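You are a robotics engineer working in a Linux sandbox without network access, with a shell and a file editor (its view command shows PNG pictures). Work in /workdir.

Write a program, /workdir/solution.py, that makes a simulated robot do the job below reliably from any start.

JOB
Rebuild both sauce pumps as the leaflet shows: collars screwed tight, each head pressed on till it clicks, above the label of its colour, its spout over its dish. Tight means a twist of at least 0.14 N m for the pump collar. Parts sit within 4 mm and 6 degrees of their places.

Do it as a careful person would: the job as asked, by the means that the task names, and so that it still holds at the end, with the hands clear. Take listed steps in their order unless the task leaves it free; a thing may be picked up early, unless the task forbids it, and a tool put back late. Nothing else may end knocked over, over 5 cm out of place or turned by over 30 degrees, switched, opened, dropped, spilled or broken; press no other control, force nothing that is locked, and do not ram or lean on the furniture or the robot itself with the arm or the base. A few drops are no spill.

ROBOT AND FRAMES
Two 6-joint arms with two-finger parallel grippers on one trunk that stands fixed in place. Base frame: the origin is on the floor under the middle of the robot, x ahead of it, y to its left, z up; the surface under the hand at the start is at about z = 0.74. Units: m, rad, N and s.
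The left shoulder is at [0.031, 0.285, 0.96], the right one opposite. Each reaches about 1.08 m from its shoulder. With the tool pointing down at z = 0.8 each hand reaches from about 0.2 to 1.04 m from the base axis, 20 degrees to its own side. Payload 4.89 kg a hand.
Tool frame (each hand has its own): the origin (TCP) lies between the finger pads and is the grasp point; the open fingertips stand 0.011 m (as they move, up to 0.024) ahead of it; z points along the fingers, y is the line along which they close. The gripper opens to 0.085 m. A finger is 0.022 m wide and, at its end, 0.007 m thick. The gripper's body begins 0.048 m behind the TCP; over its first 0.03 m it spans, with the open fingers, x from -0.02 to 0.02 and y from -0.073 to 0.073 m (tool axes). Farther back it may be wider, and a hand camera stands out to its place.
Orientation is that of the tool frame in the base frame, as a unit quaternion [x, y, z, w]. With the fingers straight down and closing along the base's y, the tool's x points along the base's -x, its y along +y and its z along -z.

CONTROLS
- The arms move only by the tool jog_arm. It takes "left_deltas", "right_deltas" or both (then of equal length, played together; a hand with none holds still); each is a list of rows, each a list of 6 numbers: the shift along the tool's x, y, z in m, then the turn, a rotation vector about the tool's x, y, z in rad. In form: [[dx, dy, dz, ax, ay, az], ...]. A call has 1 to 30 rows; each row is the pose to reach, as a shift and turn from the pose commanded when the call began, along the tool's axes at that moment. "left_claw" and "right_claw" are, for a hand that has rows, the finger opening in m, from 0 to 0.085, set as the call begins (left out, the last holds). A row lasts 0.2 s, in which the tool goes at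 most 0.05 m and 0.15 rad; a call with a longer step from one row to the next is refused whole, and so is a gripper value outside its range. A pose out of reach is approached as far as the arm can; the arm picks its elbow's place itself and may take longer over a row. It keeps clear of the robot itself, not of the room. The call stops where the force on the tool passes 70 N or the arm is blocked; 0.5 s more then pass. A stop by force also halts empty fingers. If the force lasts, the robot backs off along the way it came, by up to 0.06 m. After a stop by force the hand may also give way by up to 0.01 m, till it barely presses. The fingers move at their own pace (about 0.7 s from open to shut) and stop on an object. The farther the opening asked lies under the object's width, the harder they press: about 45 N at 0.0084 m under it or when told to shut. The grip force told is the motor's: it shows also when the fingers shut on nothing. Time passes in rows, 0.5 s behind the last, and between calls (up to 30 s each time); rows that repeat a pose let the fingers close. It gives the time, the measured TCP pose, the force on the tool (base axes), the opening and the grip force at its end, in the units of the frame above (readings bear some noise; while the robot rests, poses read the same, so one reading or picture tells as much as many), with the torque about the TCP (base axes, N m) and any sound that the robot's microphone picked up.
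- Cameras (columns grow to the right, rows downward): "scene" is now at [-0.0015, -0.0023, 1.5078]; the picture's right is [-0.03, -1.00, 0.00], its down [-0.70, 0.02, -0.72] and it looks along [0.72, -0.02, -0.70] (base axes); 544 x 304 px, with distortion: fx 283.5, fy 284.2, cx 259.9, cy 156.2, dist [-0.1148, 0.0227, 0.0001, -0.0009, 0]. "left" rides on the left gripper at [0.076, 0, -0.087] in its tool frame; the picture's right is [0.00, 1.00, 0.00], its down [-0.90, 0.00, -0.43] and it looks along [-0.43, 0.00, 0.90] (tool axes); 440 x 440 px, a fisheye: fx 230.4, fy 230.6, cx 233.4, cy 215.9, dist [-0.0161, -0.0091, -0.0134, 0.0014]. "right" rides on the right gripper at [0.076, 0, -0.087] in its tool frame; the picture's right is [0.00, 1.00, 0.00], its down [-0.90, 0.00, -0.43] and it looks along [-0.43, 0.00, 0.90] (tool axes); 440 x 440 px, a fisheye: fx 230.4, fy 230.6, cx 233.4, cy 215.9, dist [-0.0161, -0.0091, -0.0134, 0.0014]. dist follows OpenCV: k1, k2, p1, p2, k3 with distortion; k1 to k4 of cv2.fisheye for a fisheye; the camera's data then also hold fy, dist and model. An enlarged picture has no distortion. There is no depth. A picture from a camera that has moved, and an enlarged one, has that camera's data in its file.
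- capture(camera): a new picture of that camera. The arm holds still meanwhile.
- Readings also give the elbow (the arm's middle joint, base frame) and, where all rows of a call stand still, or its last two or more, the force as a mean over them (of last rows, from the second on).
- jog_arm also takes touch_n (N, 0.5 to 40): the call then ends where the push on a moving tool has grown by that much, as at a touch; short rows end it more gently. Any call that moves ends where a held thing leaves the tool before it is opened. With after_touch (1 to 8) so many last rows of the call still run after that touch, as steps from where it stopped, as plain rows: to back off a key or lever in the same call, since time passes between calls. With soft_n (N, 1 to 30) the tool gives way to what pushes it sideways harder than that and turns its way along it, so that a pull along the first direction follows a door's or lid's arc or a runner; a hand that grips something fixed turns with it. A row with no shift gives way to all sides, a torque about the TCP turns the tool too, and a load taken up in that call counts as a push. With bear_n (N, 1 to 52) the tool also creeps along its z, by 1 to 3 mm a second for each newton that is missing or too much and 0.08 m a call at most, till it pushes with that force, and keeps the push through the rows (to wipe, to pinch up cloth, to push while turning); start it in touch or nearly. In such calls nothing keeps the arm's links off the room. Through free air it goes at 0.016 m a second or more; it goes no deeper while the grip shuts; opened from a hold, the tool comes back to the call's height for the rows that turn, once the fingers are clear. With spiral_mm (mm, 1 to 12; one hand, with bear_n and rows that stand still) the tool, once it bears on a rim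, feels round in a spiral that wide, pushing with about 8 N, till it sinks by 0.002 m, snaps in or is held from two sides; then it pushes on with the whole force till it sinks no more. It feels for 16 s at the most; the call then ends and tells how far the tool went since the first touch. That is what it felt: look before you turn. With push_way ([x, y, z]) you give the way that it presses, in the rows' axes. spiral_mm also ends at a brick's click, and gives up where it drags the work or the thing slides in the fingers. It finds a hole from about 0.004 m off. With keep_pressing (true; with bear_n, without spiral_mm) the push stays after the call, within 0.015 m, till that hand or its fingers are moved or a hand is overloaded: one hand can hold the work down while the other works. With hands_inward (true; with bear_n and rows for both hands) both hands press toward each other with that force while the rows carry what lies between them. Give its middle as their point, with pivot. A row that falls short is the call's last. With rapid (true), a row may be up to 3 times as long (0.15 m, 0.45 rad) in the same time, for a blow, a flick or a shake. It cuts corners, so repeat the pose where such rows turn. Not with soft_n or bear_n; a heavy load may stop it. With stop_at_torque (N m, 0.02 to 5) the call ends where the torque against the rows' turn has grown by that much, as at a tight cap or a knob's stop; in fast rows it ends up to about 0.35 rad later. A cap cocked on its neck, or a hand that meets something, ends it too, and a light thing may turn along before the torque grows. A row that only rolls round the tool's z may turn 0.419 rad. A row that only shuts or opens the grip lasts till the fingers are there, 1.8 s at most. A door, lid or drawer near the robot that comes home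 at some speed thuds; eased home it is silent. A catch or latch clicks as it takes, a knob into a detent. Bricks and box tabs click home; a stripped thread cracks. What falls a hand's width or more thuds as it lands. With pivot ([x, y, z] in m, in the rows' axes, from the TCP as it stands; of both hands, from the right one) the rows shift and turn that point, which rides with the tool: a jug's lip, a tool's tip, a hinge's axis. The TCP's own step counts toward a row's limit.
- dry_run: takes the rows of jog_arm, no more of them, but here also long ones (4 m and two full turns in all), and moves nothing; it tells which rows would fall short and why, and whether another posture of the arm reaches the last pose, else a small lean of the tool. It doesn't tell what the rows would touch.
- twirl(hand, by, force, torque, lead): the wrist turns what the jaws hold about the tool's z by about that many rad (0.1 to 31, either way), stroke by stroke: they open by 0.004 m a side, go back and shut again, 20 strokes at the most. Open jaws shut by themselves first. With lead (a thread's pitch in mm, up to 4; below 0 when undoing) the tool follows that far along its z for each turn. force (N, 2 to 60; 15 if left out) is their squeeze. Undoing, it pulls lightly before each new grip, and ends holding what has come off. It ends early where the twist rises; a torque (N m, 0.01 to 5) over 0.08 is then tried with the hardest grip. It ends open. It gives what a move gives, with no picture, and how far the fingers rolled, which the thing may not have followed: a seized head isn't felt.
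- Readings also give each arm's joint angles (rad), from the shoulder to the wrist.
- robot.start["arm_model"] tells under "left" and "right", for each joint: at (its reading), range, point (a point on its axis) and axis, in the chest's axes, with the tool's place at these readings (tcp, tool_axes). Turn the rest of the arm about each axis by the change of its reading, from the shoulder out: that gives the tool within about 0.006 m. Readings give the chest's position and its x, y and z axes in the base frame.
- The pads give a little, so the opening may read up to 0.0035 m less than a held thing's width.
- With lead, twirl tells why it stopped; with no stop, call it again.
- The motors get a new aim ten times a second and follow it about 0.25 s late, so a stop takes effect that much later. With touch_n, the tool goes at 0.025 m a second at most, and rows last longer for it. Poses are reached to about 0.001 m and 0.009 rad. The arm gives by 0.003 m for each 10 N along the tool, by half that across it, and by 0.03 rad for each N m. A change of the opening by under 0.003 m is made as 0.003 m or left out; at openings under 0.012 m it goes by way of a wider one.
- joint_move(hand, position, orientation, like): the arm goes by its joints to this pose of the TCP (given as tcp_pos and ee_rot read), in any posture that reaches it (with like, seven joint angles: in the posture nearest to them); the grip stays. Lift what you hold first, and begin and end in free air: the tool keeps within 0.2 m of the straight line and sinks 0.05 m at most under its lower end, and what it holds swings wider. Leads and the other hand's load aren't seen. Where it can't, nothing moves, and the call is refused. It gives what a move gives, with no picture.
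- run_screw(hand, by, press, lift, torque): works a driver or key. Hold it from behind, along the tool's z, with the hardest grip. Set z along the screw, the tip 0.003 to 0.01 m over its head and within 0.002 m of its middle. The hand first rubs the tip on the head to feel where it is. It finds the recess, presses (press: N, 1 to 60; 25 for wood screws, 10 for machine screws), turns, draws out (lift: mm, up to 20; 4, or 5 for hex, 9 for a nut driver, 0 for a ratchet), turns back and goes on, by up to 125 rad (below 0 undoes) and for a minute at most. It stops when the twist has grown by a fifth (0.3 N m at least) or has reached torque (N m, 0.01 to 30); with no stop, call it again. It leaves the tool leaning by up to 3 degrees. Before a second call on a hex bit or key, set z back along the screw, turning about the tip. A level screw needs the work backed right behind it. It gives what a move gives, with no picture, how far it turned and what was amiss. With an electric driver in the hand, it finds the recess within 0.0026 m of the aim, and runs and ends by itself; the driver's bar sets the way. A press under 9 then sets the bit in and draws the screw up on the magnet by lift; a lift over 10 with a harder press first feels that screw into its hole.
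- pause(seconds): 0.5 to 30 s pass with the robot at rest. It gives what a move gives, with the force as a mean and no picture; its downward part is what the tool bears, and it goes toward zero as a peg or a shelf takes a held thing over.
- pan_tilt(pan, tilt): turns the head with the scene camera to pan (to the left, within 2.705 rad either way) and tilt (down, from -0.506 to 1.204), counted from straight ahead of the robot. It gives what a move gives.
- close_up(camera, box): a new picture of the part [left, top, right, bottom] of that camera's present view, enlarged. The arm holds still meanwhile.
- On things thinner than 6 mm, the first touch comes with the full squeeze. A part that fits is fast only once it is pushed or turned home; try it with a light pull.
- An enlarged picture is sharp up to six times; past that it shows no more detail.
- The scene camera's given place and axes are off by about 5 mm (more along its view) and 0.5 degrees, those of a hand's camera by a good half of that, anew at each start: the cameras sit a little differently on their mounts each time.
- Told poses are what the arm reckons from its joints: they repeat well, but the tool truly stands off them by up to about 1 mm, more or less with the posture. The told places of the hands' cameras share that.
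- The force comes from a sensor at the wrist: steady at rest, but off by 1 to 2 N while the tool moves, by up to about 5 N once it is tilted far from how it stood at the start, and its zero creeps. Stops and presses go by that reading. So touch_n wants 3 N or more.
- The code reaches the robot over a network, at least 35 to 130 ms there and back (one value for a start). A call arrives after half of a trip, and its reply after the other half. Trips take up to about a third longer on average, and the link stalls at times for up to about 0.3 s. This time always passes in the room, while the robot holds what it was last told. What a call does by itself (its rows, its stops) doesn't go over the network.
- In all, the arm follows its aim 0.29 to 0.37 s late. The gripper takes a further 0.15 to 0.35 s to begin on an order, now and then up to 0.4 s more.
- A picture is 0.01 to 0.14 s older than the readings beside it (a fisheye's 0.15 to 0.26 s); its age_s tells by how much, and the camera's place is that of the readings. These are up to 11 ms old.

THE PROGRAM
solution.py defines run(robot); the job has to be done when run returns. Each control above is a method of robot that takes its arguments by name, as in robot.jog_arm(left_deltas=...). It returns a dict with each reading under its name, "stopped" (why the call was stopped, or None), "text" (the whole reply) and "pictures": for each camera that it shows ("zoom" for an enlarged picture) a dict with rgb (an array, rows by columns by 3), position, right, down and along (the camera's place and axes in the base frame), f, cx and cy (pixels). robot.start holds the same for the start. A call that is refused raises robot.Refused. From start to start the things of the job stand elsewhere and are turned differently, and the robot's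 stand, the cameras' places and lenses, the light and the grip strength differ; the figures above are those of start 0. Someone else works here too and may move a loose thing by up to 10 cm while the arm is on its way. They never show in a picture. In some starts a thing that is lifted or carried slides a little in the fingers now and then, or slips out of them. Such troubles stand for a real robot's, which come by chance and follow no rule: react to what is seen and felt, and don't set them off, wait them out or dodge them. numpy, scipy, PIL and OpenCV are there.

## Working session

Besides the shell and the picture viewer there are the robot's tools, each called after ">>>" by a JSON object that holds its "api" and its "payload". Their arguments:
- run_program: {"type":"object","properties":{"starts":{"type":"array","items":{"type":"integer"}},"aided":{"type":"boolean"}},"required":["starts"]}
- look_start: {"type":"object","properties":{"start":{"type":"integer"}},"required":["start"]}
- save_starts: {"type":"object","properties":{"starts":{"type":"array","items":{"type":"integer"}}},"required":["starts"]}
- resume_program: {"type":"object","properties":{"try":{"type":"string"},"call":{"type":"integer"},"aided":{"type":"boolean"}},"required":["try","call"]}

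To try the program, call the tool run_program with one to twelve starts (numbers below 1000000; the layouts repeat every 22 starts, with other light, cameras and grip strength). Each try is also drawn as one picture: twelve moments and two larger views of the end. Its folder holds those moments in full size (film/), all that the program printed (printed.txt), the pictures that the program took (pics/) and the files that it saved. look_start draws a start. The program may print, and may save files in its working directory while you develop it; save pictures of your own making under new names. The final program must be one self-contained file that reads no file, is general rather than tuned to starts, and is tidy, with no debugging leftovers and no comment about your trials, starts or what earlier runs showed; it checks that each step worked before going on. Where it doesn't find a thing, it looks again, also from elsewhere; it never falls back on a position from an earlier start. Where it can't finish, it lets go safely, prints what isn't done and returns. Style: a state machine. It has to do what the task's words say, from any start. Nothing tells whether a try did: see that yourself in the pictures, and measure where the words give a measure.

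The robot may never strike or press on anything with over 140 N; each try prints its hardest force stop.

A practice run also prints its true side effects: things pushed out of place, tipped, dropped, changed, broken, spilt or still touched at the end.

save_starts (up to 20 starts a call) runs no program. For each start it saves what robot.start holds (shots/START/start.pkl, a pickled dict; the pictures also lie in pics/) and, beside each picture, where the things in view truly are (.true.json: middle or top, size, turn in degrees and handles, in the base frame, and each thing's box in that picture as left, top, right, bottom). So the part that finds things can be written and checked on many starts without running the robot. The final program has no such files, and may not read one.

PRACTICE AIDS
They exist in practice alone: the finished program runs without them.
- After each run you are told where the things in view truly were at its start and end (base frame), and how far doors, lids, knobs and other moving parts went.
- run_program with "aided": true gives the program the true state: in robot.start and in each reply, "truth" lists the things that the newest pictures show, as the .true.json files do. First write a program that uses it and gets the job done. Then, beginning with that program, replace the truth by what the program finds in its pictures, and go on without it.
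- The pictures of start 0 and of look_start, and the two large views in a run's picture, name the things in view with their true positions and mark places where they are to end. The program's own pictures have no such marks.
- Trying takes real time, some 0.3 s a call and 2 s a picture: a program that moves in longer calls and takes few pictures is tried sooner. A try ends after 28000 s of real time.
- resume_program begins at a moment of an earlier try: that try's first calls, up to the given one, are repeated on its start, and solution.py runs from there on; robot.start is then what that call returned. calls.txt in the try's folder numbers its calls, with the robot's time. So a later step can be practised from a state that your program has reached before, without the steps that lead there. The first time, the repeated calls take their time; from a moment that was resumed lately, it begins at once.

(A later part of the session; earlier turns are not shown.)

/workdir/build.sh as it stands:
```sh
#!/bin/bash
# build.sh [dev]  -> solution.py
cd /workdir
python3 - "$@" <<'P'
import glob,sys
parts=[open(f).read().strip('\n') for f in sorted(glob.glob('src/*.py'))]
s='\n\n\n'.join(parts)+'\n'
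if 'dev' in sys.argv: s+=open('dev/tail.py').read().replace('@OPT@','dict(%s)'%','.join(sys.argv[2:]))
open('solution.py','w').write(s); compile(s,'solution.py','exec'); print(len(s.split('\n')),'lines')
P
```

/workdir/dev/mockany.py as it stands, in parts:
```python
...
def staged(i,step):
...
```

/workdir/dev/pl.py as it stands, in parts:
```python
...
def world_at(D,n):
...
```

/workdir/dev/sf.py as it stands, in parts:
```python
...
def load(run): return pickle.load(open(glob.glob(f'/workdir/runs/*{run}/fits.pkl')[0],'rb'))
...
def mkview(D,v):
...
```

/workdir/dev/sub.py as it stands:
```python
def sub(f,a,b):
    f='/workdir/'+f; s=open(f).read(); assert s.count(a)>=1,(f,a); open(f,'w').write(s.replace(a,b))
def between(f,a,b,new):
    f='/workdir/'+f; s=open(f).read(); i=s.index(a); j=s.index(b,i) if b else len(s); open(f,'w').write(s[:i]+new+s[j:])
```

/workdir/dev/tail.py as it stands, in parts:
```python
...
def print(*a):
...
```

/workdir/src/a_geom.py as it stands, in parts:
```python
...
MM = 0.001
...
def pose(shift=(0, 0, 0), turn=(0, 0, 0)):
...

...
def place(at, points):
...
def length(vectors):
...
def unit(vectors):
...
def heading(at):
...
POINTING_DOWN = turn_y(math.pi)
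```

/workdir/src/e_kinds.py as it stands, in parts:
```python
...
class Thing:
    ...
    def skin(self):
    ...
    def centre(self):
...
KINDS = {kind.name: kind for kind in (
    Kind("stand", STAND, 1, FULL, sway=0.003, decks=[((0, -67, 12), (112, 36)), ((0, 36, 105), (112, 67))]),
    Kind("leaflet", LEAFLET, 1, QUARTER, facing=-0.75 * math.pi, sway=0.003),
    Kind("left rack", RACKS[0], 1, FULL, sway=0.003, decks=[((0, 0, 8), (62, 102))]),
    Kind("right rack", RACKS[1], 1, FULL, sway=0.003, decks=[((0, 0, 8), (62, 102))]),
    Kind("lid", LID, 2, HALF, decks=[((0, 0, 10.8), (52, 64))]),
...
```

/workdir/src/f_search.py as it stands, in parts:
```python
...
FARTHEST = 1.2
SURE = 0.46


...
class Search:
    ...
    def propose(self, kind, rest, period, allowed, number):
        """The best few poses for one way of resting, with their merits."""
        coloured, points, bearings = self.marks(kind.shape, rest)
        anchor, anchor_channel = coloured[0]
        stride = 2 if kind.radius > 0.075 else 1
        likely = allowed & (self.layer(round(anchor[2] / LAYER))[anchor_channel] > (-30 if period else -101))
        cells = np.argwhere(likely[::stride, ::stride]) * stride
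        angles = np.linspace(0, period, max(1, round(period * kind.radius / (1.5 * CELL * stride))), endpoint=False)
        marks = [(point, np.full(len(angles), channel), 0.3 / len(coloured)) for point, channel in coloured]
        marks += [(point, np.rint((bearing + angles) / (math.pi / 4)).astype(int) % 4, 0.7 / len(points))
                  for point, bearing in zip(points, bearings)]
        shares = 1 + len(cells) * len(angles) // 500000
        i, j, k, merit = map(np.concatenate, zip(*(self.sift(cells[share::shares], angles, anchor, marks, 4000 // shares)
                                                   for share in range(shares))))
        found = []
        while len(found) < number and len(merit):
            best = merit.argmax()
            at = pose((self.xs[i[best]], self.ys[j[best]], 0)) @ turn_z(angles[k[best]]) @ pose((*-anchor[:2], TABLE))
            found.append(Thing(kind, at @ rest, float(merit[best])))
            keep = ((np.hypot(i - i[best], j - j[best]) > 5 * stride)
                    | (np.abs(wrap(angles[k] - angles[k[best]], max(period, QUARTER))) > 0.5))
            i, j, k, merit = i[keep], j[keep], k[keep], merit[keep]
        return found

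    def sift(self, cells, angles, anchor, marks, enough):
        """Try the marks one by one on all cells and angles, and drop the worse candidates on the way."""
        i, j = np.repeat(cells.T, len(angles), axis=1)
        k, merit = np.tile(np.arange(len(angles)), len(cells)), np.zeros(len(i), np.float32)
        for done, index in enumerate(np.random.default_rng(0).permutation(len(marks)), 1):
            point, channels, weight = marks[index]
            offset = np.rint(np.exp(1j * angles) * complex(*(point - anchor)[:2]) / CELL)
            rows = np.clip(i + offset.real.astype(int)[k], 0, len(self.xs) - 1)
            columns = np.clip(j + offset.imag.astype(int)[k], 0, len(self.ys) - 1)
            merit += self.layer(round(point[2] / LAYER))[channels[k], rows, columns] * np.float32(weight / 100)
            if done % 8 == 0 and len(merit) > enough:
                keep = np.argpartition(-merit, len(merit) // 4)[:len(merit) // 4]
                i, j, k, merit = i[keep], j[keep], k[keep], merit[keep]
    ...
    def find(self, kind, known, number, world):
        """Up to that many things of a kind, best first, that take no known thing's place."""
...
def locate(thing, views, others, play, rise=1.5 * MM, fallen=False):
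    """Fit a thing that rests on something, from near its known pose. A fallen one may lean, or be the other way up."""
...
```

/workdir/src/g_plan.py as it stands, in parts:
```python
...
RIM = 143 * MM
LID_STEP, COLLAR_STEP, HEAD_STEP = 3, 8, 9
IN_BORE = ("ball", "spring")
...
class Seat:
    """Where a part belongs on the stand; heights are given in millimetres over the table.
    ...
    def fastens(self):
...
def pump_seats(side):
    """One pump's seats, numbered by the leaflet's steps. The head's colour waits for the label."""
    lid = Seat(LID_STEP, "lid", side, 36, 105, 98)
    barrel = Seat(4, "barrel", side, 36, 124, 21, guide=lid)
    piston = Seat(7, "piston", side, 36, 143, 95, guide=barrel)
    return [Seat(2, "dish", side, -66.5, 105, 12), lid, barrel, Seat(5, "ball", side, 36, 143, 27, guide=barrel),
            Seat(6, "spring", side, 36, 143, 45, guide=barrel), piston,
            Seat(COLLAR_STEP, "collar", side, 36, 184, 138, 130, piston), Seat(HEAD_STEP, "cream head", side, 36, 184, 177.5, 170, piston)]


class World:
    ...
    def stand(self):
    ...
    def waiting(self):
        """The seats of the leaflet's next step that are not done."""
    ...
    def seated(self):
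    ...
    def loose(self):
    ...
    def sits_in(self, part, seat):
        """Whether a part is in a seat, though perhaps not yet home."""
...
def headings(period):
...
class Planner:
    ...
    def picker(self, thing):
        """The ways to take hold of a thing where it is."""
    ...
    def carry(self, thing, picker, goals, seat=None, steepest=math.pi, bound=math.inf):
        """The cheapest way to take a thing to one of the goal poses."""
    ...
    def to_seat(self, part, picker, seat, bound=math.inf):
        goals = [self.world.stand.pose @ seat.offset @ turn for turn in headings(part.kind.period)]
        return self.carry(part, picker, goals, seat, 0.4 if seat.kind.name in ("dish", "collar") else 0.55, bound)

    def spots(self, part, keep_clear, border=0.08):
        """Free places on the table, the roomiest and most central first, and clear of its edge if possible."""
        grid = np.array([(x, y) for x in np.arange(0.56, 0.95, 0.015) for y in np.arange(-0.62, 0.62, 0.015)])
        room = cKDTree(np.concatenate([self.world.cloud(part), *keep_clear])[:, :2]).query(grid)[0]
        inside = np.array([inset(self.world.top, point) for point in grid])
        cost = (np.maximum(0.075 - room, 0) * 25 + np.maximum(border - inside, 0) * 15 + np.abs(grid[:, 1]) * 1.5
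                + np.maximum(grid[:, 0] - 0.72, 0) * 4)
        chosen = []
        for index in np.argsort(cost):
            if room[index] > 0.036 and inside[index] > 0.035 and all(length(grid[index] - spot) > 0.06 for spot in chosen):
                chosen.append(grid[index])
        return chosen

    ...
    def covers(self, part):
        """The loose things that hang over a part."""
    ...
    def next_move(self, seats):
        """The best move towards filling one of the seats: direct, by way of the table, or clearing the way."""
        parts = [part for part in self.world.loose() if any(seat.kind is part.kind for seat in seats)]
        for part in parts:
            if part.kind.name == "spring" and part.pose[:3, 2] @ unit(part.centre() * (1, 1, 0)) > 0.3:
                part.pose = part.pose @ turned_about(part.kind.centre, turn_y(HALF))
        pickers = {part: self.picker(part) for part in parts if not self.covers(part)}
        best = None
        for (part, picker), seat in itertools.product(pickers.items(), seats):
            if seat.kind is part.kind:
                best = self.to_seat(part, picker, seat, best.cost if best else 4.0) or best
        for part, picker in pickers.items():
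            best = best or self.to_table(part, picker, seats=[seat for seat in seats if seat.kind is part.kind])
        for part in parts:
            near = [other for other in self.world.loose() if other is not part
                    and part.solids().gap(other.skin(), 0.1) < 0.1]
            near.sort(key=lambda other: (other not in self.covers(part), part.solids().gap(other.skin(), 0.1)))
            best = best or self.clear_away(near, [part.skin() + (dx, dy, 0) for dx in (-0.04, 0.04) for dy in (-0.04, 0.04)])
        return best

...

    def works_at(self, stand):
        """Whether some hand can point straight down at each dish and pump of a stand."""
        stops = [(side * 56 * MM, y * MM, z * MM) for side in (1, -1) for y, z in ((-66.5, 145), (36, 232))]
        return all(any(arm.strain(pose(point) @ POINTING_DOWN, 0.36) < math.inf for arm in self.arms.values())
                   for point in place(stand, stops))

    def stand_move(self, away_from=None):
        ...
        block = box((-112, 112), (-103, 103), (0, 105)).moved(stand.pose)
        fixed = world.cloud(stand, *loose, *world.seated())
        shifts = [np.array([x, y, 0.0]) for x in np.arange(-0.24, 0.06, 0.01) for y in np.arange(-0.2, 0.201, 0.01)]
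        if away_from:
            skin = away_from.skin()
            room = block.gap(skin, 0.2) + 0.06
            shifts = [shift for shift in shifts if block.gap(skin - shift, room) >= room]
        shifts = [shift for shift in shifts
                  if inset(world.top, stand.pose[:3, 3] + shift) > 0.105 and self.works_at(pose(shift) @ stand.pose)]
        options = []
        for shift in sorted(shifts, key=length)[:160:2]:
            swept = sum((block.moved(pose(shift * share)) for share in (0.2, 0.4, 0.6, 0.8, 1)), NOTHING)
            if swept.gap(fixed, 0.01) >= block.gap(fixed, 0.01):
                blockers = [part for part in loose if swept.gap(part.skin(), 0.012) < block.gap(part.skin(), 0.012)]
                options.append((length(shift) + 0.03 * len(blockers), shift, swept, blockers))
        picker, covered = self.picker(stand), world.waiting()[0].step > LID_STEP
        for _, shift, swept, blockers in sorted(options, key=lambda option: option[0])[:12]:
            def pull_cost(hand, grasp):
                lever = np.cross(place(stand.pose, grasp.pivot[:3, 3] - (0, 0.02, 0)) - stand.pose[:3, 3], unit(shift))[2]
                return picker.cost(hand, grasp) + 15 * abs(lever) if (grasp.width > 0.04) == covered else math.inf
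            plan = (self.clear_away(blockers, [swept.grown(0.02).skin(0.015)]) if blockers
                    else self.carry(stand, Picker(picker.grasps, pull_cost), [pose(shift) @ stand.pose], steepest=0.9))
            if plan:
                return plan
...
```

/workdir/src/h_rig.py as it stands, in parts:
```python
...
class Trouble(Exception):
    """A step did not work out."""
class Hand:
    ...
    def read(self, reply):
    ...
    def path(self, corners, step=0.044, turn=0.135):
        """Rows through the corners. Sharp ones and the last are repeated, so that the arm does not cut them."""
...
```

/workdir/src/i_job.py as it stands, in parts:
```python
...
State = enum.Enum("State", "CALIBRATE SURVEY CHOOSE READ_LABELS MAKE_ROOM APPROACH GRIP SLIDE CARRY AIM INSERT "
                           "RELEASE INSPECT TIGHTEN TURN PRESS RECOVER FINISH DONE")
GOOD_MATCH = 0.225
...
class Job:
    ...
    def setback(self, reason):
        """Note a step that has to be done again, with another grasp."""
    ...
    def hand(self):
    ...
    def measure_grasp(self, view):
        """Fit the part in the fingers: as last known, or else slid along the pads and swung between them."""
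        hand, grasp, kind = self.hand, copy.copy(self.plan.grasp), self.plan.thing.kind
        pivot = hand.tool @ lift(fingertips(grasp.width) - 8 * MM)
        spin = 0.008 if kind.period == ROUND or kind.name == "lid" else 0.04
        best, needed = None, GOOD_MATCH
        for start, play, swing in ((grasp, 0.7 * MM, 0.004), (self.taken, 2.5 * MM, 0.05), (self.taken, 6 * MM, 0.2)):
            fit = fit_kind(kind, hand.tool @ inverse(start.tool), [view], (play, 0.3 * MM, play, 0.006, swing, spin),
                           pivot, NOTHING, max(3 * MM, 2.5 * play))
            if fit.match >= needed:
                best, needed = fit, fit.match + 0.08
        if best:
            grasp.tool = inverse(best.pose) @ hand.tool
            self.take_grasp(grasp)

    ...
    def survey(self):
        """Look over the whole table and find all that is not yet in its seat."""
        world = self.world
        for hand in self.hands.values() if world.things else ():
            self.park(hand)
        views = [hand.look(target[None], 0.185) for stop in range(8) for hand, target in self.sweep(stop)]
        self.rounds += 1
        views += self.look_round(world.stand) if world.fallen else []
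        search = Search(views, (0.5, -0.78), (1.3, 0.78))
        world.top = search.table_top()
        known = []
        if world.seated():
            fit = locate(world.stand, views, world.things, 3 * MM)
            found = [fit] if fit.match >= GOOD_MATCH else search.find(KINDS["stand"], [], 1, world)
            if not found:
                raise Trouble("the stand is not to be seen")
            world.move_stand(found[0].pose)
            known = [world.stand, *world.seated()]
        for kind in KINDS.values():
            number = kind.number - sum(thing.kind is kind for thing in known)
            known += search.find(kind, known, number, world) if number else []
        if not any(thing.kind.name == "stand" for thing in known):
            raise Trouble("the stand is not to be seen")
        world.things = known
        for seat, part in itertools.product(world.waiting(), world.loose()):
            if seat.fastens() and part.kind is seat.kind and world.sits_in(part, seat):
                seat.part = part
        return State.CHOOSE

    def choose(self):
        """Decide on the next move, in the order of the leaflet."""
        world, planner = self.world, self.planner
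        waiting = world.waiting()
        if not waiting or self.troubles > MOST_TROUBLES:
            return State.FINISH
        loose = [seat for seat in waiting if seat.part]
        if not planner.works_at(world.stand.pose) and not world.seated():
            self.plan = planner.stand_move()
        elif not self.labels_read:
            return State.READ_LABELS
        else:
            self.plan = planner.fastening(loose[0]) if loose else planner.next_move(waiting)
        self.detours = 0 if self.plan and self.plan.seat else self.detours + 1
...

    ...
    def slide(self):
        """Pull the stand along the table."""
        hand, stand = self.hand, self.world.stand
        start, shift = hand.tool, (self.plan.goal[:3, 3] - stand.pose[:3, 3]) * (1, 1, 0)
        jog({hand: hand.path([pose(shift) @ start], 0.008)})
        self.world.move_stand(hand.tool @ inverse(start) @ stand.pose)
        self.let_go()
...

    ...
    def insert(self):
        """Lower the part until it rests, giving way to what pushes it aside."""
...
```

```bash
cd /workdir/dev && cat > sc.py <<'E'
import pickle,glob,collections,numpy as np
d=collections.defaultdict(list)
for f in glob.glob('det_*.pkl'):
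    for k,T,s in pickle.load(open(f,'rb'))[1]: d[k].append(s)
for k,v in d.items(): print(k,np.round(np.percentile(v,[0,5,25,50,100]),2))
E
python3 sc.py; cat pl.py; cat mockany.py | head -60
```

```text
stand [0.45 0.5  0.52 0.54 0.63]
leaflet [0.33 0.35 0.52 0.69 0.76]
left rack [0.41 0.43 0.46 0.46 0.48]
right rack [0.38 0.42 0.44 0.46 0.49]
lid [0.56 0.59 0.63 0.65 0.72]
red head [0.47 0.49 0.55 0.56 0.62]
barrel [0.42 0.44 0.51 0.54 0.61]
cream head [0.47 0.5  0.55 0.59 0.69]
dish [0.48 0.5  0.55 0.57 0.62]
collar [0.47 0.52 0.64 0.66 0.72]
piston [0.42 0.44 0.48 0.5  0.55]
spring [0.41 0.42 0.45 0.47 0.52]
ball [0.35 0.37 0.46 0.49 0.55]
"""pl.py RUN survey#: rebuild the world of a survey"""
from sf import *
from mock import arms_of,PARK,carried
def world_at(D,n):
    W=World(); W.things=[Thing(KINDS[k],T,s) for k,T,s in D['worlds'][n][0]]; W.top=D['worlds'][n][1]; W.seats[-1].kind=KINDS['red head']
    for s in W.seats:
        c=[t for t in W.loose() if t.kind is s.kind and length((t.pose-at_height(W.stand.pose@s.offset,s.home))[:3,3])<.006]
        if c: s.part,s.done=c[0],True
    return W
if __name__=='__main__':
    D=load(sys.argv[1]); W=world_at(D,int(sys.argv[2])); P=Planner(W,arms_of())
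    op=[s for s in W.seats if not s.done]; op=[s for s in op if s.step==op[0].step]
    for t in W.loose():
        if any(s.kind is t.kind for s in op):
            pk=P.picker(t); ok=[(pk.cost(h,g),h,g) for g in pk.grasps for h in HANDS if pk.cost(h,g)<math.inf]
            print(t.kind.name,(t.centre()*1000).round(),t.pose[:3,2],len(ok),sorted({(h[0],round(math.degrees(g.pitch))) for c,h,g in ok}))
    t0=time.time(); p=P.next_move(op); print(p and (p.thing.kind.name,p.hand,math.degrees(p.grasp.pitch),p.seat and str(p.seat),p.goal[:3,3],lean(p.goal),p.cost),time.time()-t0)
"""mockany.py SEED N where [cases]: fallen parts near the stand / home / on lids"""
from mock import *
arms=arms_of(); where=sys.argv[3]; only=sys.argv[4:]
def stage(i,step):
    w=world_of(i); P=Planner(w,arms)
    while not P.works_at(w.stand.pose):
        p=P.stand_move()
        if p.thing is w.stand: w.move_stand(p.goal)
        else: p.thing.pose=p.goal
    for s in w.seats:
        if s.step<step:
            s.part=next(t for t in w.loose() if t.kind is s.kind); s.part.pose=at_height(w.stand.pose@s.offset,s.home)
    return [(t.kind.name,t.pose) for t in w.things],[w.things.index(s.part) if s.part else None for s in w.seats],w.top
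def staged(i,step):
    f=f'/tmp/stage_{i}_{step}.pkl'
    try: T,S,top=pickle.load(open(f,'rb'))
    except Exception: T,S,top=stage(i,step); pickle.dump((T,S,top),open(f,'wb'))
    w=World(); w.things=[Thing(KINDS[n],at,1) for n,at in T]; w.top=top; w.seats[-1].kind=KINDS['red head']
    for s,k in zip(w.seats,S): s.part=None if k is None else w.things[k]; s.done=k is not None
    return w,Planner(w,arms)
def case(n):
    rng=np.random.default_rng([int(sys.argv[1]),n])
    i=rng.integers(20); name,step=[('barrel',4),('piston',7),('cream head',9)][rng.integers(3)]
    w,P=staged(i,step); part=rng.choice([t for t in w.loose() if t.kind.name==name]); home=part.pose[:3,3].copy(); cloud=w.cloud(part)
    for _ in range(2000):
        rest=part.kind.rests[1+rng.integers(len(part.kind.rests)-1)][0] if 'head' in name else part.kind.rests[1][0]
        c=home[:2]+rng.normal(size=2)*.03 if where=='home' else np.array([rng.uniform(.88,1.1),rng.uniform(-.5,.5)]) if where=='far' else place(w.stand.pose,(*rng.uniform(-.2,.2,2),0))[:2] if where=='near' else place(w.stand.pose,(rng.uniform(-.1,.1),rng.uniform(-.02,.09),0))[:2]
        at=turn_z(rng.uniform(0,FULL))@rest; at=pose((*(c-place(at,part.kind.centre)[:2]),TABLE))@at
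        for h in (.109,) if where=='lid' else (0,.008,.012):
            part.pose=lift(h+.0005)@at
            if part.solids().gap(cloud,.002)>=0.0002 and w.stand.solids().gap(part.skin(),.002)>0 and inset(w.top,part.centre())>.01: return i,step,w,P,part
def solve(step,w,P,part):
    out=[]; others=[t for t in w.loose() if t.kind is part.kind and t is not part]
    for k in range(10):
        open_=[s for s in w.seats if not s.part and s.step==step]
        if part in w.seated(): return out,True
        p=P.next_move(open_)
        p=p or (w.stand.solids().gap(part.skin(),.2)<.12 and P.stand_move(part))
        if p and p.thing is w.stand:
            out.append('STAND%s%.0f/%.0f p%.0f'%(p.hand[0],*(p.goal-w.stand.pose)[:2,3]*1000,math.degrees(p.grasp.pitch))+('' if P.route(p.hand,PARK[p.hand],backed(w.stand.pose@p.grasp.tool),gripper(p.grasp.opening)+CAMERA_BODY,w.cloud()) else '!go')); w.move_stand(p.goal); continue
        if not p:
            t0=time.time(); s=P.shove(part)
            if not s: return out+['NOPLAN(%.0fs)'%(time.time()-t0)],False
            d=(s.end-s.start)[:3,3]; part.pose=pose(d-unit(d)*.008)@part.pose
            out.append('PUSH%s%.0f/%.0f t%.0f(%.0fs)'%(s.hand[0],d[0]*1000,d[1]*1000,180-math.degrees(lean(s.start)),time.time()-t0)+('' if P.route(s.hand,PARK[s.hand],backed(s.start),gripper(0.)+CAMERA_BODY,w.cloud()) else '!go')); continue
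        h,g,th=p.hand,p.grasp,p.thing; tool=th.pose@g.tool; tag=''
        if not P.route(h,PARK[h],backed(tool),gripper(g.opening)+CAMERA_BODY,w.cloud()): tag+='!go'
        if not g.width: out.append('drag'+th.kind.name[:4]+h[0]+'%.0f/%.0f'%tuple((p.goal-th.pose)[:2,3]*1000)+tag); th.pose=p.goal; continue
        hover=at_height(p.goal,p.seat.entry+0.012)@g.tool if p.seat else lift(.022)@p.goal@g.tool
        body=gripper(g.width)+CAMERA_BODY+th.shape.solids.moved(inverse(g.tool)); up=P.lift_off(h,tool,body,w.cloud(th))
        if th is part and not (P.route(h,up,hover,body,w.cloud(th)) or P.low_route(h,up,hover,body,w.cloud(th))): tag+='!carry'
        if is_upside_down(th.pose) and not p.seat:
            tag+='T%.0f'%math.degrees(lean(p.goal)); a=math.atan2(p.goal[1,2],p.goal[0,2]); r=th.kind.rests[0 if th.kind.period==ROUND else 1][0]
            r=turn_z(a-math.atan2(r[1,2],r[0,2]))@r; th.pose=pose((*(place(p.goal,th.kind.centre)-place(r,th.kind.centre))[:2],TABLE))@r
        else: th.pose=p.goal
        if p.seat: p.seat.part=th
        out.append(('' if p.seat else '>' if lean(p.goal)<.5 else '_')+th.kind.name[:4]+h[0]+'%.0f'%math.degrees(g.pitch)+tag)
    return out,False
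if __name__=='__main__':
  bad=0
```

```bash
cd /workdir && sed -n 9,56p runs/020_start49/log.txt | grep -v "fit" | cut -c1-150 | head -24; sed -n 83,108p runs/020_start49/log.txt | cut -c1-160; grep -n -B7 "no free way')" runs/020_start4[14]/log.txt | grep -E "APPROACH|AIM|CARRY|TROUBLE|RECOVER" | cut -c1-170; grep -n -A45 "^class Arm" src/*.py | cut -d- -f3- | sed -n 1,75p | grep -A22 "def strain"
```

```text
APPROACH 19s (real 61) stand left pitch 0 at [828 36 740] -> None [808 36 740] cost 0.11
      #35 33s jog_a l n1 {'left_claw': 0.032} [871.3 619.8 1064.9] F [0.0 -0.3 -0.3] T [0.07 -0.03 -0.01] w31.7/0  
      #36 37s jog_a r n18  [449.9 -619.1 1119.5] F [0.1 0.2 0.0] T [-0.01 0.03 -0.01] w85.1/0  
      #37 41s jog_a l n16  [839.2 34.6 896.8] F [-0.3 0.3 -0.2] T [-0.05 -0.02 -0.01] w31.7/0  
GRIP 41s (real 71) 
      #39 45s jog_a l n8 {'touch_n': 6.0} [838.5 33.9 846.1] F [-0.1 -0.1 0.3] T [0.00 -0.02 0.00] w31.7/0  
      #40 46s jog_a l n1 {'left_claw': 0.01} [838.4 33.6 846.2] F [-0.2 -1.1 0.6] T [-0.07 -0.02 0.01] w20.0/41  
SLIDE 46s (real 73) 
      #41 48s jog_a l n4  [821.7 35.8 844.9] F [10.2 -0.3 0.0] T [-0.03 -0.26 0.01] w20.0/41  
      #42 50s jog_a l n1 {'left_claw': 0.032} [821.4 35.9 845.0] F [0.1 -0.2 -0.1] T [0.04 0.01 -0.02] w31.7/0  
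      #43 51s jog_a l n4  [817.9 34.9 896.1] F [0.2 0.0 -0.3] T [-0.01 0.02 -0.02] w31.7/0  
SURVEY 51s (real 77) 
  found: piston [819 531 750] 0.51 lying | true: pump piston [820 533 749] tilt 94
CHOOSE 72s (real 108) 
APPROACH 72s (real 109) stand left pitch 0 at [814 38 740] -> None [804 38 740] cost 0.03
      #70 88s jog_a r n19  [452.3 -621.6 1122.2] F [-0.1 0.0 0.1] T [0.00 -0.01 0.00] w85.1/0  
      #71 92s jog_a l n17  [826.4 36.2 895.6] F [-0.2 0.1 -0.3] T [-0.01 -0.01 -0.02] w31.7/0  
GRIP 92s (real 118) 
      #73 95s jog_a l n9 {'touch_n': 6.0} [823.6 36.5 846.0] F [0.0 0.0 0.0] T [-0.01 0.01 -0.02] w31.7/0  
      #74 96s jog_a l n1 {'left_claw': 0.01} [823.6 36.0 846.1] F [-0.2 -1.9 0.0] T [-0.09 -0.14 -0.04] w20.0/41  
SLIDE 96s (real 120) 
      #75 98s jog_a l n3  [818.7 37.4 846.0] F [11.2 -1.9 0.1] T [-0.06 0.22 -0.05] w20.0/41  
      #76 99s jog_a l n1 {'left_claw': 0.032} [818.7 37.5 846.0] F [0.2 -0.2 -0.2] T [0.03 0.03 -0.01] w31.7/0  
      #77 101s jog_a l n4  [814.6 36.9 896.0] F [-0.1 0.0 -0.2] T [-0.01 0.00 -0.01] w31.7/0  
APPROACH 224s (real 238) red head right pitch 0 at [761 -256 748] -> None [650 205 740] cost 0.06
      #155 226s jog_a r n1 {'right_claw': 0.052000000000000005} [743.4 104.9 828.9] F [0.3 -0.4 -0.2] T [0.05 0.05 -0.01] w52.0/0  
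      #156 233s jog_a r n30  [756.2 -167.2 911.7] F [0.1 0.1 0.1] T [-0.01 0.02 0.00] w52.0/0  
      #157 236s jog_a r n14  [759.2 -258.7 851.9] F [0.3 -0.5 0.1] T [0.09 0.02 0.02] w52.0/0  
    fit15 red head [158] m0.56 n104 d [-1.0 -1.0 -0.7] [-0.4 1.6 -1.6] at [759.9 -258.5 6.6] err[-0.1 -0.1 -0.9] yaw -100.6/-100.0 tilt 0.9/0
GRIP 236s (real 244) 
      #159 240s jog_a r n9 {'touch_n': 6.0} [760.8 -259.5 800.1] F [0.1 -0.6 0.2] T [0.08 0.01 0.02] w52.0/0  
      #160 241s jog_a r n1 {'right_claw': 0.03} [760.9 -259.5 800.1] F [0.2 -0.3 0.4] T [0.05 -0.02 0.02] w40.0/35  
      #161 242s jog_a r n3  [760.8 -258.3 835.3] F [0.1 -0.4 -1.2] T [0.07 0.00 -0.01] w40.0/35  
CARRY 242s (real 248) 
AIM 242s (real 248) 
      #162 250s jog_a r n29  [649.2 204.7 814.3] F [0.1 -0.3 -0.4] T [0.05 0.01 0.02] w40.0/35  
    fit16 red head [163] m0.41 n84 d [0.0 0.0 -0.1] [0.0 0.0 -0.6] at [649.4 204.5 21.0] err[0.5 0.0 -1.0] yaw 15.4/15.0 tilt 0.1/1
    fit17 red head [163] m0.44 n84 d [0.1 -0.1 -0.3] [0.0 0.2 -0.7] at [649.2 204.4 21.2] err[0.5 -0.1 -0.8] yaw 15.5/15.0 tilt 0.2/1
    fit18 red head [163] m0.50 n76 d [2.1 0.0 -0.2] [0.0 -22.9 -0.3] at [662.0 207.9 24.2] err[4.3 1.0 0.4] yaw 15.1/15.0 tilt 22.8/1
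AIM 250s (real 255) 
  !! TROUBLE Trouble('the right hand has no free way')
  ?? SETBACK the right hand has no free way.
RECOVER 250s (real 256) red head right pitch 0 at [760 -259 747] -> None [650 205 740] cost 0.06
      #164 252s pause r n0 {'seconds': 1.0} [649.2 204.7 814.3] F [0.2 -0.5 -0.5] T [0.08 0.03 0.02] w40.0/35  
CARRY 252s (real 258) 
AIM 252s (real 258) 
      #165 258s jog_a r n18  [730.0 -135.2 947.2] F [0.0 0.4 -1.0] T [-0.01 -0.02 -0.03] w40.0/35  
      #166 259s jog_a r n4 {'right_claw': 0.052000000000000005} [743.4 -201.5 915.8] F [-0.5 0.7 -0.1] T [-0.06 -0.09 -0.05] w52.5/0  
  DROP red head [747 -197 124] stand-rel [243 -29 125]
      #167 261s jog_a r n1 {'right_claw': 0.03} [743.5 -201.4 915.4] F [-0.2 0.8 0.3] T [-0.09 -0.03 -0.04] w30.4/0  ['heard: thud, thud, thud']
runs/020_start41/log.txt-781-RECOVER 1316s (real 1362) cream head left pitch 126 at [979 44 786] -> None [714 152 758] cost 4.90
runs/020_start41/log.txt-787-APPROACH 1369s (real 1434) cream head left pitch 126 at [711 89 786] -> None [714 152 768] cost 4.74
runs/020_start41/log.txt:788:  !! TROUBLE Trouble('the left hand has no free way')
runs/020_start41/log.txt-790-RECOVER 1369s (real 1434) cream head left pitch 126 at [711 89 786] -> None [714 152 768] cost 4.74
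runs/020_start41/log.txt-796-APPROACH 1454s (real 1510) cream head left pitch -126 at [710 88 785] -> None [706 152 768] cost 4.77
runs/020_start41/log.txt:797:  !! TROUBLE Trouble('the left hand has no free way')
runs/020_start44/log.txt-971-CARRY 2156s (real 2003) 
runs/020_start44/log.txt-972-AIM 2156s (real 2003) 
runs/020_start44/log.txt:973:  !! TROUBLE Trouble('the right hand has no free way')
    def strain(self, tool, elbow=0.3):
        """How awkward a tool pose is; infinite where the arm cannot or should not take it."""
        joints = self.solve(tool)
        if (not elbow <= joints[2] < 2.6 or not 0.5 < joints[4] < math.pi - 0.5 or tool[1, 3] * self.mirror[1] > 0.36
                or not all(low < angle < high for angle, (low, high) in zip(joints, self.range.tolist()))):
            return math.inf
        return max(0.0, 0.7 - joints[2]) + 0.03 * abs(joints[5]) + max(0.0, abs(joints[5]) - 2.6)

    def links(self, tool):
        """The wrist and the forearm."""
        pan, raised, elbow, flex = self.solve(tool)[:4]
        out = np.array([math.cos(pan), math.sin(pan), 0.0]) * self.mirror
        aside = np.array([-math.sin(pan), math.cos(pan), 0.0]) * self.mirror
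        link = out * math.cos(raised + elbow - flex) - UP * math.sin(raised + elbow - flex)
        fore = out * math.sin(raised + elbow) + UP * math.cos(raised + elbow)
```

```bash
cd /workdir/dev && cat > aimstat.py <<'E'
import glob,re,sys,numpy as np
rows=[]
for f in sorted(sum((glob.glob('../runs/%s_*/log.txt'%r) for r in sys.argv[1:]),[])):
    L=open(f).read().split('\n')
    for i,l in enumerate(L):
        if not l.startswith('AIM'): continue
        F=[]
        for m in L[i+1:]:
            if m[:1].isupper(): break
            g=re.match(r'\s+fit(\d+) ([a-z ]+) \[(\d+)\] m(\S+) n(\d+) d \[(.*?)\] \[(.*?)\] at \[(.*?)\] err\[(.*?)\] yaw (\S+)/(\S+) tilt (\S+)/(\S+)',m)
            if g and (not F or g[2]==F[0][1]): F.append((int(g[1]),g[2],float(g[4]),int(g[5]),np.array(g[9].split(),float),float(g[12]),float(g[13])))
        if len(F)<3 or len(F)%3: continue
        k=len(F)//3; T=[max(F[j*k:(j+1)*k],key=lambda x:x[2]) for j in range(3)]
        best,need=None,.225
        for j,t in enumerate(T):
            if t[2]>=need: best,need=j,t[2]+.08
        e=lambda t:(np.linalg.norm(t[4][:2]),abs(t[5]-t[6]))
        rows.append(best)
        if best!=0 or e(T[0])[1]>4: print(f[8:19],T[0][0],T[0][1],'->',best,' | '.join('m%.2f n%d e%.1f t%.0f'%(t[2],t[3],e(t)[0],t[5]) for t in T),'true t',T[0][6])
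print(len(rows),[rows.count(k) for k in (0,1,2,None)])
E
python3 aimstat.py 019 020 | cut -c1-150
```

```text
019_start22 32 lid -> 1 m0.09 n102 e1.1 t0 | m0.49 n102 e0.1 t1 | m0.50 n103 e0.1 t1 true t 0.0
019_start27 28 lid -> 1 m0.10 n101 e0.4 t0 | m0.58 n103 e0.6 t0 | m0.58 n102 e0.7 t0 true t 0.0
019_start29 158 spring -> 0 m0.33 n162 e1.3 t0 | m0.35 n161 e1.4 t3 | m0.32 n157 e0.9 t11 true t 178.0
019_start29 209 spring -> 0 m0.36 n173 e0.6 t0 | m0.35 n173 e1.1 t0 | m0.31 n171 e1.8 t7 true t 180.0
019_start38 194 collar -> None m0.08 n109 e20.5 t1 | m0.12 n109 e23.0 t2 | m0.13 n107 e23.6 t6 true t 47.0
019_start38 209 collar -> 1 m0.60 n131 e1.6 t0 | m0.69 n132 e1.4 t0 | m0.69 n132 e1.5 t0 true t 0.0
019_start38 370 collar -> 2 m0.11 n120 e2.3 t0 | m0.10 n121 e2.2 t1 | m0.33 n49 e2.6 t21 true t 80.0
019_start38 373 collar -> 2 m0.12 n60 e1.6 t0 | m0.09 n111 e0.8 t22 | m0.27 n104 e5.0 t4 true t 83.0
019_start38 376 collar -> 0 m0.26 n104 e4.8 t0 | m0.07 n111 e1.6 t19 | m0.26 n103 e4.9 t0 true t 87.0
019_start38 379 collar -> 0 m0.23 n106 e4.2 t0 | m0.10 n111 e0.2 t17 | m0.15 n74 e4.2 t14 true t 90.0
019_start38 382 collar -> 0 m0.36 n106 e3.9 t0 | m0.12 n115 e0.8 t18 | m0.21 n111 e3.0 t36 true t 91.0
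019_start38 385 collar -> None m0.21 n141 e6.6 t88 | m0.15 n157 e3.6 t72 | m0.20 n157 e1.4 t80 true t 150.0
020_start40 5 dish -> 1 m0.07 n110 e1.9 t0 | m0.56 n110 e0.4 t10 | m0.59 n110 e0.5 t10 true t 10.0
020_start40 28 dish -> 1 m0.27 n110 e1.2 t0 | m0.39 n109 e1.6 t1 | m0.30 n110 e1.8 t0 true t 4.0
020_start40 94 barrel -> 1 m0.35 n89 e1.0 t0 | m0.47 n89 e0.6 t1 | m0.37 n101 e0.5 t1 true t 0.0
020_start40 192 barrel -> 2 m0.44 n113 e0.4 t0 | m0.51 n113 e0.8 t1 | m0.52 n113 e0.8 t1 true t 1.0
020_start41 295 cream head -> 1 m0.43 n95 e0.9 t80 | m0.51 n95 e1.0 t80 | m0.50 n95 e1.3 t80 true t 80.0
020_start44 35 lid -> 1 m-0.00 n102 e1.0 t0 | m0.47 n106 e0.4 t2 | m0.44 n106 e0.2 t2 true t 1.0
020_start44 68 barrel -> 1 m0.51 n85 e1.1 t88 | m0.59 n85 e0.6 t87 | m0.59 n85 e0.6 t87 true t 87.0
020_start44 259 piston -> 1 m0.37 n78 e3.1 t87 | m0.61 n78 e0.5 t84 | m0.56 n78 e0.6 t82 true t 84.0
020_start44 278 piston -> 1 m0.38 n96 e0.3 t0 | m0.65 n96 e0.5 t1 | m0.65 n96 e0.5 t1 true t 1.0
020_start44 313 red head -> 2 m0.29 n121 e2.0 t73 | m0.30 n121 e2.0 t74 | m0.37 n115 e3.1 t63 true t 74.0
020_start44 320 red head -> 1 m0.24 n121 e3.3 t74 | m0.36 n121 e5.8 t73 | m0.33 n119 e6.0 t69 true t 74.0
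020_start45 297 piston -> 1 m0.50 n79 e0.2 t94 | m0.58 n79 e1.0 t95 | m0.58 n79 e1.1 t95 true t 95.0
020_start46 105 barrel -> 2 m0.11 n36 e1.2 t89 | m0.30 n43 e1.6 t91 | m0.44 n39 e7.1 t86 true t 88.0
020_start46 395 cream head -> 1 m0.37 n81 e0.6 t0 | m0.46 n80 e0.3 t1 | m0.46 n80 e0.3 t2 true t 3.0
020_start49 16 red head -> 2 m0.41 n84 e0.5 t0 | m0.44 n84 e0.5 t0 | m0.50 n76 e4.4 t23 true t 1.0
020_start49 35 lid -> 1 m0.17 n91 e1.4 t0 | m0.44 n90 e0.1 t5 | m0.45 n90 e0.0 t5 true t 5.0
020_start49 78 barrel -> 1 m0.33 n113 e1.7 t0 | m0.65 n114 e1.5 t2 | m0.64 n113 e1.5 t3 true t 3.0
020_start49 291 red head -> 2 m0.30 n71 e0.8 t80 | m0.35 n71 e2.1 t81 | m0.46 n73 e5.0 t82 true t 80.0
020_start49 512 red head -> 2 m0.33 n107 e2.9 t1 | m0.41 n107 e3.5 t1 | m0.45 n107 e4.0 t1 true t 1.0
305 [279, 16, 8, 2]
```

```bash
cd /workdir/dev && cat sf.py | head -12 && cat > dishchk.py <<'E'
from pl import *
for run in sys.argv[1:]:
    D=load(run)
    for n,sv in enumerate(D['surveys']):
        if n>=len(D['worlds']): break
        W=world_at(D,n); seats=[s for s in W.seats if s.step==2 and s.done]
        if not seats or not W.seats[2].done and not W.seats[3].done: continue
        V=[mkview(D,v) for v in sv]; out=[]
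        for s in seats:
            vs=[v for v in V if v.covers(s.part.skin()[::7]).mean()>.3]
            a=locate(s.part,vs,[W.stand,*W.seated()],3*MM); b=locate(s.part,vs,W.things,3*MM)
            at=W.stand.pose@s.offset; T=[t for t in D['truths'][n] if t['name']=='drip dish']; t=min(T,key=lambda t:length(t['centre']-at[:3,3]),default=None)
            off=t and length((t['centre']-at[:3,3])[:2])*1000
            if t is None or off>3 or min(a.match,b.match)<.33 or length((b.pose-at)[:2,3])>.003:
                out.append('m%.2f/%.2f s%.2f off %.1f z%.1f | true %s'%(a.match,b.match,b.score,length((b.pose-at)[:2,3])*1000,(b.pose-at)[2,3]*1000,t and '%.1f z%.1f t%s'%(off,(t['centre'][2]-.7605)*1000,t.get('tilt',0))))
        print(run,n,' ;; '.join(out)) if out else print('.',end='')
E
OMP_NUM_THREADS=1 timeout 560 python3 dishchk.py 020_start4{0,1,4,5,6} > /tmp/d1 2>&1 & OMP_NUM_THREADS=1 timeout 560 python3 dishchk.py 020_start4{7,8,9} > /tmp/d2 2>&1; wait; cat /tmp/d1 /tmp/d2 | cut -c1-170
```

```text
"""sf.py RUN fit-numbers...: draws fits (guess red, result green)"""
from lib import *
import glob
SHAPES={n:k.shape for n,k in KINDS.items()}; SHAPES['pads']=OPEN_PADS
def load(run): return pickle.load(open(glob.glob(f'/workdir/runs/*{run}/fits.pkl')[0],'rb'))
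def solids(d): return Solids(*d.values())
def mkview(D,v):
    w=View(dict(rgb=cv2.imdecode(D['pics'][v['num']],1),f=v['f'],cx=v['centre'][0]+.5,cy=v['centre'][1]+.5),v['camera'],solids(v['blockers'])); w.num=v['num']; return w
if __name__=='__main__':
    ims=[]; raw='raw' in sys.argv
    for a in sys.argv[1:]:
        if a=='raw': continue
020_start40 3 m0.31/0.31 s0.36 off 0.8 z0.4 | true 0.7 z-0.5 t0
...............020_start41 11 m0.32/0.32 s0.38 off 1.0 z-0.1 | true 1.6 z-0.5 t0
020_start44 3 m0.32/0.32 s0.40 off 1.5 z-0.0 | true 0.9 z-0.5 t0
020_start44 4 m0.31/0.31 s0.38 off 0.8 z-0.7 | true 0.8 z-0.5 t0
020_start44 5 m0.30/0.30 s0.37 off 1.3 z-0.6 | true 1.2 z-0.5 t0
.020_start44 7 m0.30/0.30 s0.37 off 1.3 z-0.6 | true 1.0 z-0.5 t0
.........020_start45 2 m0.28/0.28 s0.32 off 1.5 z0.2 | true 0.7 z-0.5 t0
020_start45 3 m0.27/0.27 s0.29 off 1.2 z-0.5 | true 1.1 z-0.5 t0
020_start45 4 m0.28/0.28 s0.32 off 1.9 z-0.5 | true 1.0 z-0.5 t0
020_start45 5 m0.29/0.29 s0.32 off 1.6 z-0.1 | true 0.9 z-0.5 t0
020_start45 6 m0.19/0.25 s0.32 off 0.8 z-0.4 | true 1.6 z-0.5 t0
020_start45 7 m0.30/0.30 s0.35 off 0.6 z0.5 | true 0.5 z-0.5 t0 ;; m0.30/0.30 s0.33 off 1.3 z0.2 | true 1.2 z-0.5 t0
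020_start45 8 m0.33/0.33 s0.35 off 0.7 z0.2 | true 1.0 z-0.5 t0 ;; m0.28/0.28 s0.31 off 0.8 z0.4 | true 1.8 z-0.5 t0
020_start45 9 m0.29/0.29 s0.33 off 0.6 z-0.1 | true 1.7 z-0.5 t0
020_start45 10 m0.27/0.27 s0.32 off 0.8 z-0.2 | true 1.9 z-0.5 t0
020_start45 11 m0.29/0.29 s0.33 off 0.7 z0.0 | true 2.0 z-0.5 t0
.020_start46 8 m0.04/0.16 s0.19 off 2.7 z-0.3 | true 12.1 z16.5 t66
020_start46 9 m0.06/0.12 s0.14 off 0.6 z-0.7 | true 12.0 z16.5 t66
020_start46 10 m0.05/0.12 s0.16 off 0.5 z-0.7 | true 11.9 z16.5 t66
020_start46 11 m0.08/0.12 s0.15 off 0.4 z-1.0 | true 11.7 z16.5 t66
020_start46 12 m0.08/0.12 s0.14 off 3.1 z-0.6 | true 15.8 z15.5 t59
020_start46 13 m0.06/0.14 s0.17 off 2.8 z-0.4 | true 15.9 z15.5 t59
020_start46 14 m0.14/0.14 s0.15 off 3.5 z-0.2 | true 19.6 z4.5 t0
020_start46 15 m0.08/0.08 s0.10 off 2.7 z-0.6 | true 19.5 z4.5 t0
..................020_start48 4 m0.30/0.30 s0.33 off 0.8 z-0.8 | true 0.7 z-0.5 t0
020_start48 5 m0.33/0.33 s0.39 off 1.4 z-0.2 | true 0.9 z-0.5 t0
020_start48 6 m0.17/0.17 s0.19 off 2.3 z-0.7 | true 78.4 z-12.5 t0 ;; m0.26/0.26 s0.27 off 6.3 z-0.9 | true 7.8 z3.5 t10
020_start48 7 m0.17/0.17 s0.19 off 2.7 z-0.8 | true 78.6 z-12.5 t0 ;; m0.27/0.27 s0.30 off 6.6 z-0.7 | true 7.7 z3.5 t10
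020_start48 8 m0.09/0.09 s0.14 off 2.2 z-1.1 | true 78.4 z-12.5 t0 ;; m0.22/0.22 s0.25 off 5.9 z-1.5 | true 7.8 z3.5 t10
020_start48 9 m0.13/0.13 s0.18 off 3.2 z-1.1 | true 78.7 z-12.5 t0 ;; m0.29/0.29 s0.30 off 6.3 z-0.9 | true 7.6 z3.5 t10
020_start48 10 m0.16/0.16 s0.18 off 2.4 z-0.9 | true 78.7 z-12.5 t0 ;; m0.28/0.28 s0.30 off 6.5 z-0.8 | true 7.7 z3.5 t10
020_start48 11 m0.16/0.16 s0.17 off 3.3 z-1.0 | true 78.5 z-12.5 t0 ;; m0.24/0.24 s0.27 off 6.3 z-0.6 | true 7.8 z3.5 t10
020_start48 12 m0.15/0.15 s0.19 off 2.4 z-0.7 | true 78.6 z-12.5 t0 ;; m0.27/0.27 s0.29 off 6.0 z-1.2 | true 7.7 z3.5 t9
.........020_start49 14 m0.32/0.32 s0.37 off 1.8 z0.4 | true 2.3 z-0.5 t0 ;; m0.30/0.30 s0.36 off 1.4 z0.6 | true 1.3 z-0.5 t0
.....020_start49 20 m0.31/0.31 s0.37 off 0.5 z-0.4 | true 1.0 z-0.5 t0
......
```

```bash
cd /workdir && cp -r src bak/src7 && cat > /tmp/e.py <<'E'
import sys; sys.path.insert(0,'/workdir/dev')
from sub import *
sub('src/f_search.py','SURE = 0.46\n','SURE, FAIR, FAINT = 0.46, 0.35, 0.2\n')
sub('src/f_search.py','''                break
        return found


def inset''','''                break
        return found

    def complete(self, known, world):
        """The known things and all others that show. Faint parts come last, so that they take no clear one's place."""
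        known = list(known)
        for least, kind in itertools.product((FAIR, FAINT), KINDS.values()):
            number = kind.number - sum(thing.kind is kind for thing in known)
            found = self.find(kind, known, number, world) if number else []
            known += [thing for thing in found if thing.score > (FAINT if kind.radius > 0.1 else least)]
        return known


def inset''')
between('src/i_job.py','''        for kind in KINDS.values():
            number = kind.number - sum''','''    def choose(self)''','''        known = search.complete(known, world)
        if not any(thing.kind.name == "stand" for thing in known):
            raise Trouble("the stand is not to be seen")
        world.things = known
        for seat in (seat for seat in world.seats if seat.step == DISH_STEP and seat.done):
            fit = locate(seat.part, views, known, 3 * MM)
            seat.part.pose = fit.pose
            if fit.match < GOOD_MATCH or not world.sits_in(seat.part, seat):
                self.setback(f"the {seat} has been knocked out of its ring")
                others = world.others(seat.part)
                seat.part, seat.done = None, False
                world.fallen.add(seat.kind)
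                world.things = search.complete(others, world)
        for seat, part in itertools.product(world.waiting(), world.loose()):
            if part.kind is seat.kind and (seat.fastens() or seat.step == DISH_STEP) and world.sits_in(part, seat):
                seat.part, seat.done = part, not seat.fastens()
        return State.CHOOSE

''')
sub('src/i_job.py','"""Look over the whole table and find all that is not yet in its seat."""','"""Look over the whole table: find all that is not yet in its seat, and see that the dishes are still in theirs."""')
sub('src/g_plan.py','LID_STEP, COLLAR_STEP, HEAD_STEP = 3, 8, 9','DISH_STEP, LID_STEP, COLLAR_STEP, HEAD_STEP = 2, 3, 8, 9')
sub('src/g_plan.py','Seat(2, "dish"','Seat(DISH_STEP, "dish"')
# stand slide
sub('src/g_plan.py','def works_at(self, stand):','def works_at(self, stand, elbow=0.36):')
sub('src/g_plan.py','@ POINTING_DOWN, 0.36) < math.inf','@ POINTING_DOWN, elbow) < math.inf')
sub('src/g_plan.py','self.works_at(pose(shift) @ stand.pose)]','self.works_at(pose(shift) @ stand.pose, 0.41)]')
sub('src/i_job.py','''        """Pull the stand along the table."""''','''        """Pull the stand along the table, and on by as much as the arm gives."""''')
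sub('src/i_job.py','hand.path([pose(shift) @ start], 0.008)','hand.path([pose(shift + 5 * MM * unit(shift)) @ start], 0.008)')
sub('src/g_plan.py','covered = self.picker(stand), world.waiting()[0].step > LID_STEP','covered = self.picker(stand), any(part.kind.name == "lid" for part in world.seated())')
# spots
sub('src/g_plan.py','''                + np.maximum(grid[:, 0] - 0.72, 0) * 4)''','''                + np.maximum(grid[:, 0] - 0.72, 0) * 4 + length(grid - part.centre()[:2]))''')
sub('src/g_plan.py','the roomiest and most central first','the roomiest, nearest and most central first')
# grasp measure
sub('src/i_job.py','''        best, needed = None, GOOD_MATCH
        for start, play, swing in ((grasp, 0.7 * MM, 0.004), (self.taken, 2.5 * MM, 0.05), (self.taken, 6 * MM, 0.2)):''','''        best = None
        for start, play, swing, gain in ((grasp, 0.7 * MM, 0.004, 0.0), (self.taken, 2.5 * MM, 0.05, 0.08),
                                         (self.taken, 6 * MM, 0.2, 0.2)):''')
sub('src/i_job.py','''            if fit.match >= needed:
                best, needed = fit, fit.match + 0.08
''','''            if fit.match >= (best.match + gain if best else GOOD_MATCH):
                best = fit
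''')
E
python3 /tmp/e.py && ./build.sh && cd dev && cat > dishmock.py <<'E'
import sys; sys.argv=['x','0','0','near']
from mockany import *
for i in (0,3,5,8,11,14):
    w,P=staged(i,10); s=w.seats[i%2]; part=s.part; s.part=None; s.done=False; out=[]
    for d in ((0,-.007,.004),(.01,-.075,-.012)):
        part.pose=w.stand.pose@s.offset@pose(d)
        for st in (.4,.55,.9):
            p=P.carry(part,P.picker(part),[w.stand.pose@s.offset@t for t in headings(0)],s,st,4.0)
            out.append(p and '%s%.0f:%.1f'%(p.hand[0],math.degrees(p.grasp.pitch),p.cost))
    print(i,round(math.degrees(heading(w.stand.pose))),out)
E
OMP_NUM_THREADS=1 timeout 560 python3 dishmock.py
```

```text
2125 lines
0 85 [None, None, None, None, None, None]
3 -82 [None, None, 'r-40:2.4', None, None, 'r-40:2.4']
5 -97 [None, None, 'l-40:2.4', None, None, 'l-40:2.4']
8 -82 [None, None, 'l-40:2.4', None, None, 'l-40:2.4']
11 -90 [None, None, 'r-40:2.4', None, None, 'r-40:2.4']
14 20 [None, None, 'r-40:2.5', None, None, 'r-40:2.5']
```

```bash
cd /workdir && cat > /tmp/e.py <<'E'
import sys; sys.path.insert(0,'/workdir/dev')
from sub import *
sub('src/g_plan.py','''        return self.carry(part, picker, goals, seat, 0.4 if seat.kind.name in ("dish", "collar") else 0.55, bound)''','''        under_spout = seat.step == DISH_STEP and any(other.part for other in self.world.seats if other.step == HEAD_STEP)
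        steepest = 0.9 if under_spout else 0.4 if seat.step in (DISH_STEP, COLLAR_STEP) else 0.55
        return self.carry(part, picker, goals, seat, steepest, bound)''')
E
python3 /tmp/e.py && ./build.sh && awk 'length>120' solution.py | wc -l && awk 'length>130' solution.py | wc -l; python3 -m pyflakes solution.py 2>&1 | head; which black ruff flake8 autopep8 yapf; sed -n 1,58p src/a_geom.py; cat dev/detall.sh
```

```text
2127 lines
60
11
python3.13: No module named pyflakes
import copy
import enum
import functools
import itertools
import math
from collections import Counter
from typing import NamedTuple

import cv2
import numpy as np
from scipy.ndimage import grey_closing, maximum_filter1d
from scipy.spatial import cKDTree
from scipy.spatial.transform import Rotation

MM = 0.001
UP = np.array([0.0, 0.0, 1.0])
HANDS = ("left", "right")


# ---------------------------------------------------------------------------------------------
# Rigid poses, as 4 x 4 matrices
# ---------------------------------------------------------------------------------------------

def pose(shift=(0, 0, 0), turn=(0, 0, 0)):
    out = np.eye(4)
    out[:3, :3] = cv2.Rodrigues(np.asarray(turn, float))[0]
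    out[:3, 3] = shift
    return out


def frame(origin, x, y, z):
    out = np.eye(4)
    out[:3] = np.column_stack([x, y, z, origin])
    return out


def turn_x(angle):
    return pose(turn=(angle, 0, 0))


def turn_y(angle):
    return pose(turn=(0, angle, 0))


def turn_z(angle):
    return pose(turn=(0, 0, angle))


def lift(height):
    return pose((0, 0, height))


def inverse(at):
    out = np.eye(4)
    out[:3, :3] = at[:3, :3].T
    out[:3, 3] = -at[:3, 3] @ at[:3, :3]
    return out

(OMP_NUM_THREADS=1 python det.py 0 1 2 3 4 5 6 7 8 9 & OMP_NUM_THREADS=1 python det.py 10 11 12 13 14 15 16 17 18 19; wait) | tail -c 300; echo; python detsum.pywhich: no black in (/usr/local/sbin:/usr/local/bin:/usr/sbin:/usr/bin:/sbin:/bin)
which: no ruff in (/usr/local/sbin:/usr/local/bin:/usr/sbin:/usr/bin:/sbin:/bin)
which: no flake8 in (/usr/local/sbin:/usr/local/bin:/usr/sbin:/usr/bin:/sbin:/bin)
which: no autopep8 in (/usr/local/sbin:/usr/local/bin:/usr/sbin:/usr/bin:/sbin:/bin)
which: no yapf in (/usr/local/sbin:/usr/local/bin:/usr/sbin:/usr/bin:/sbin:/bin)
```

```bash
cd /workdir && ./build.sh dev
```

```text
2231 lines
```

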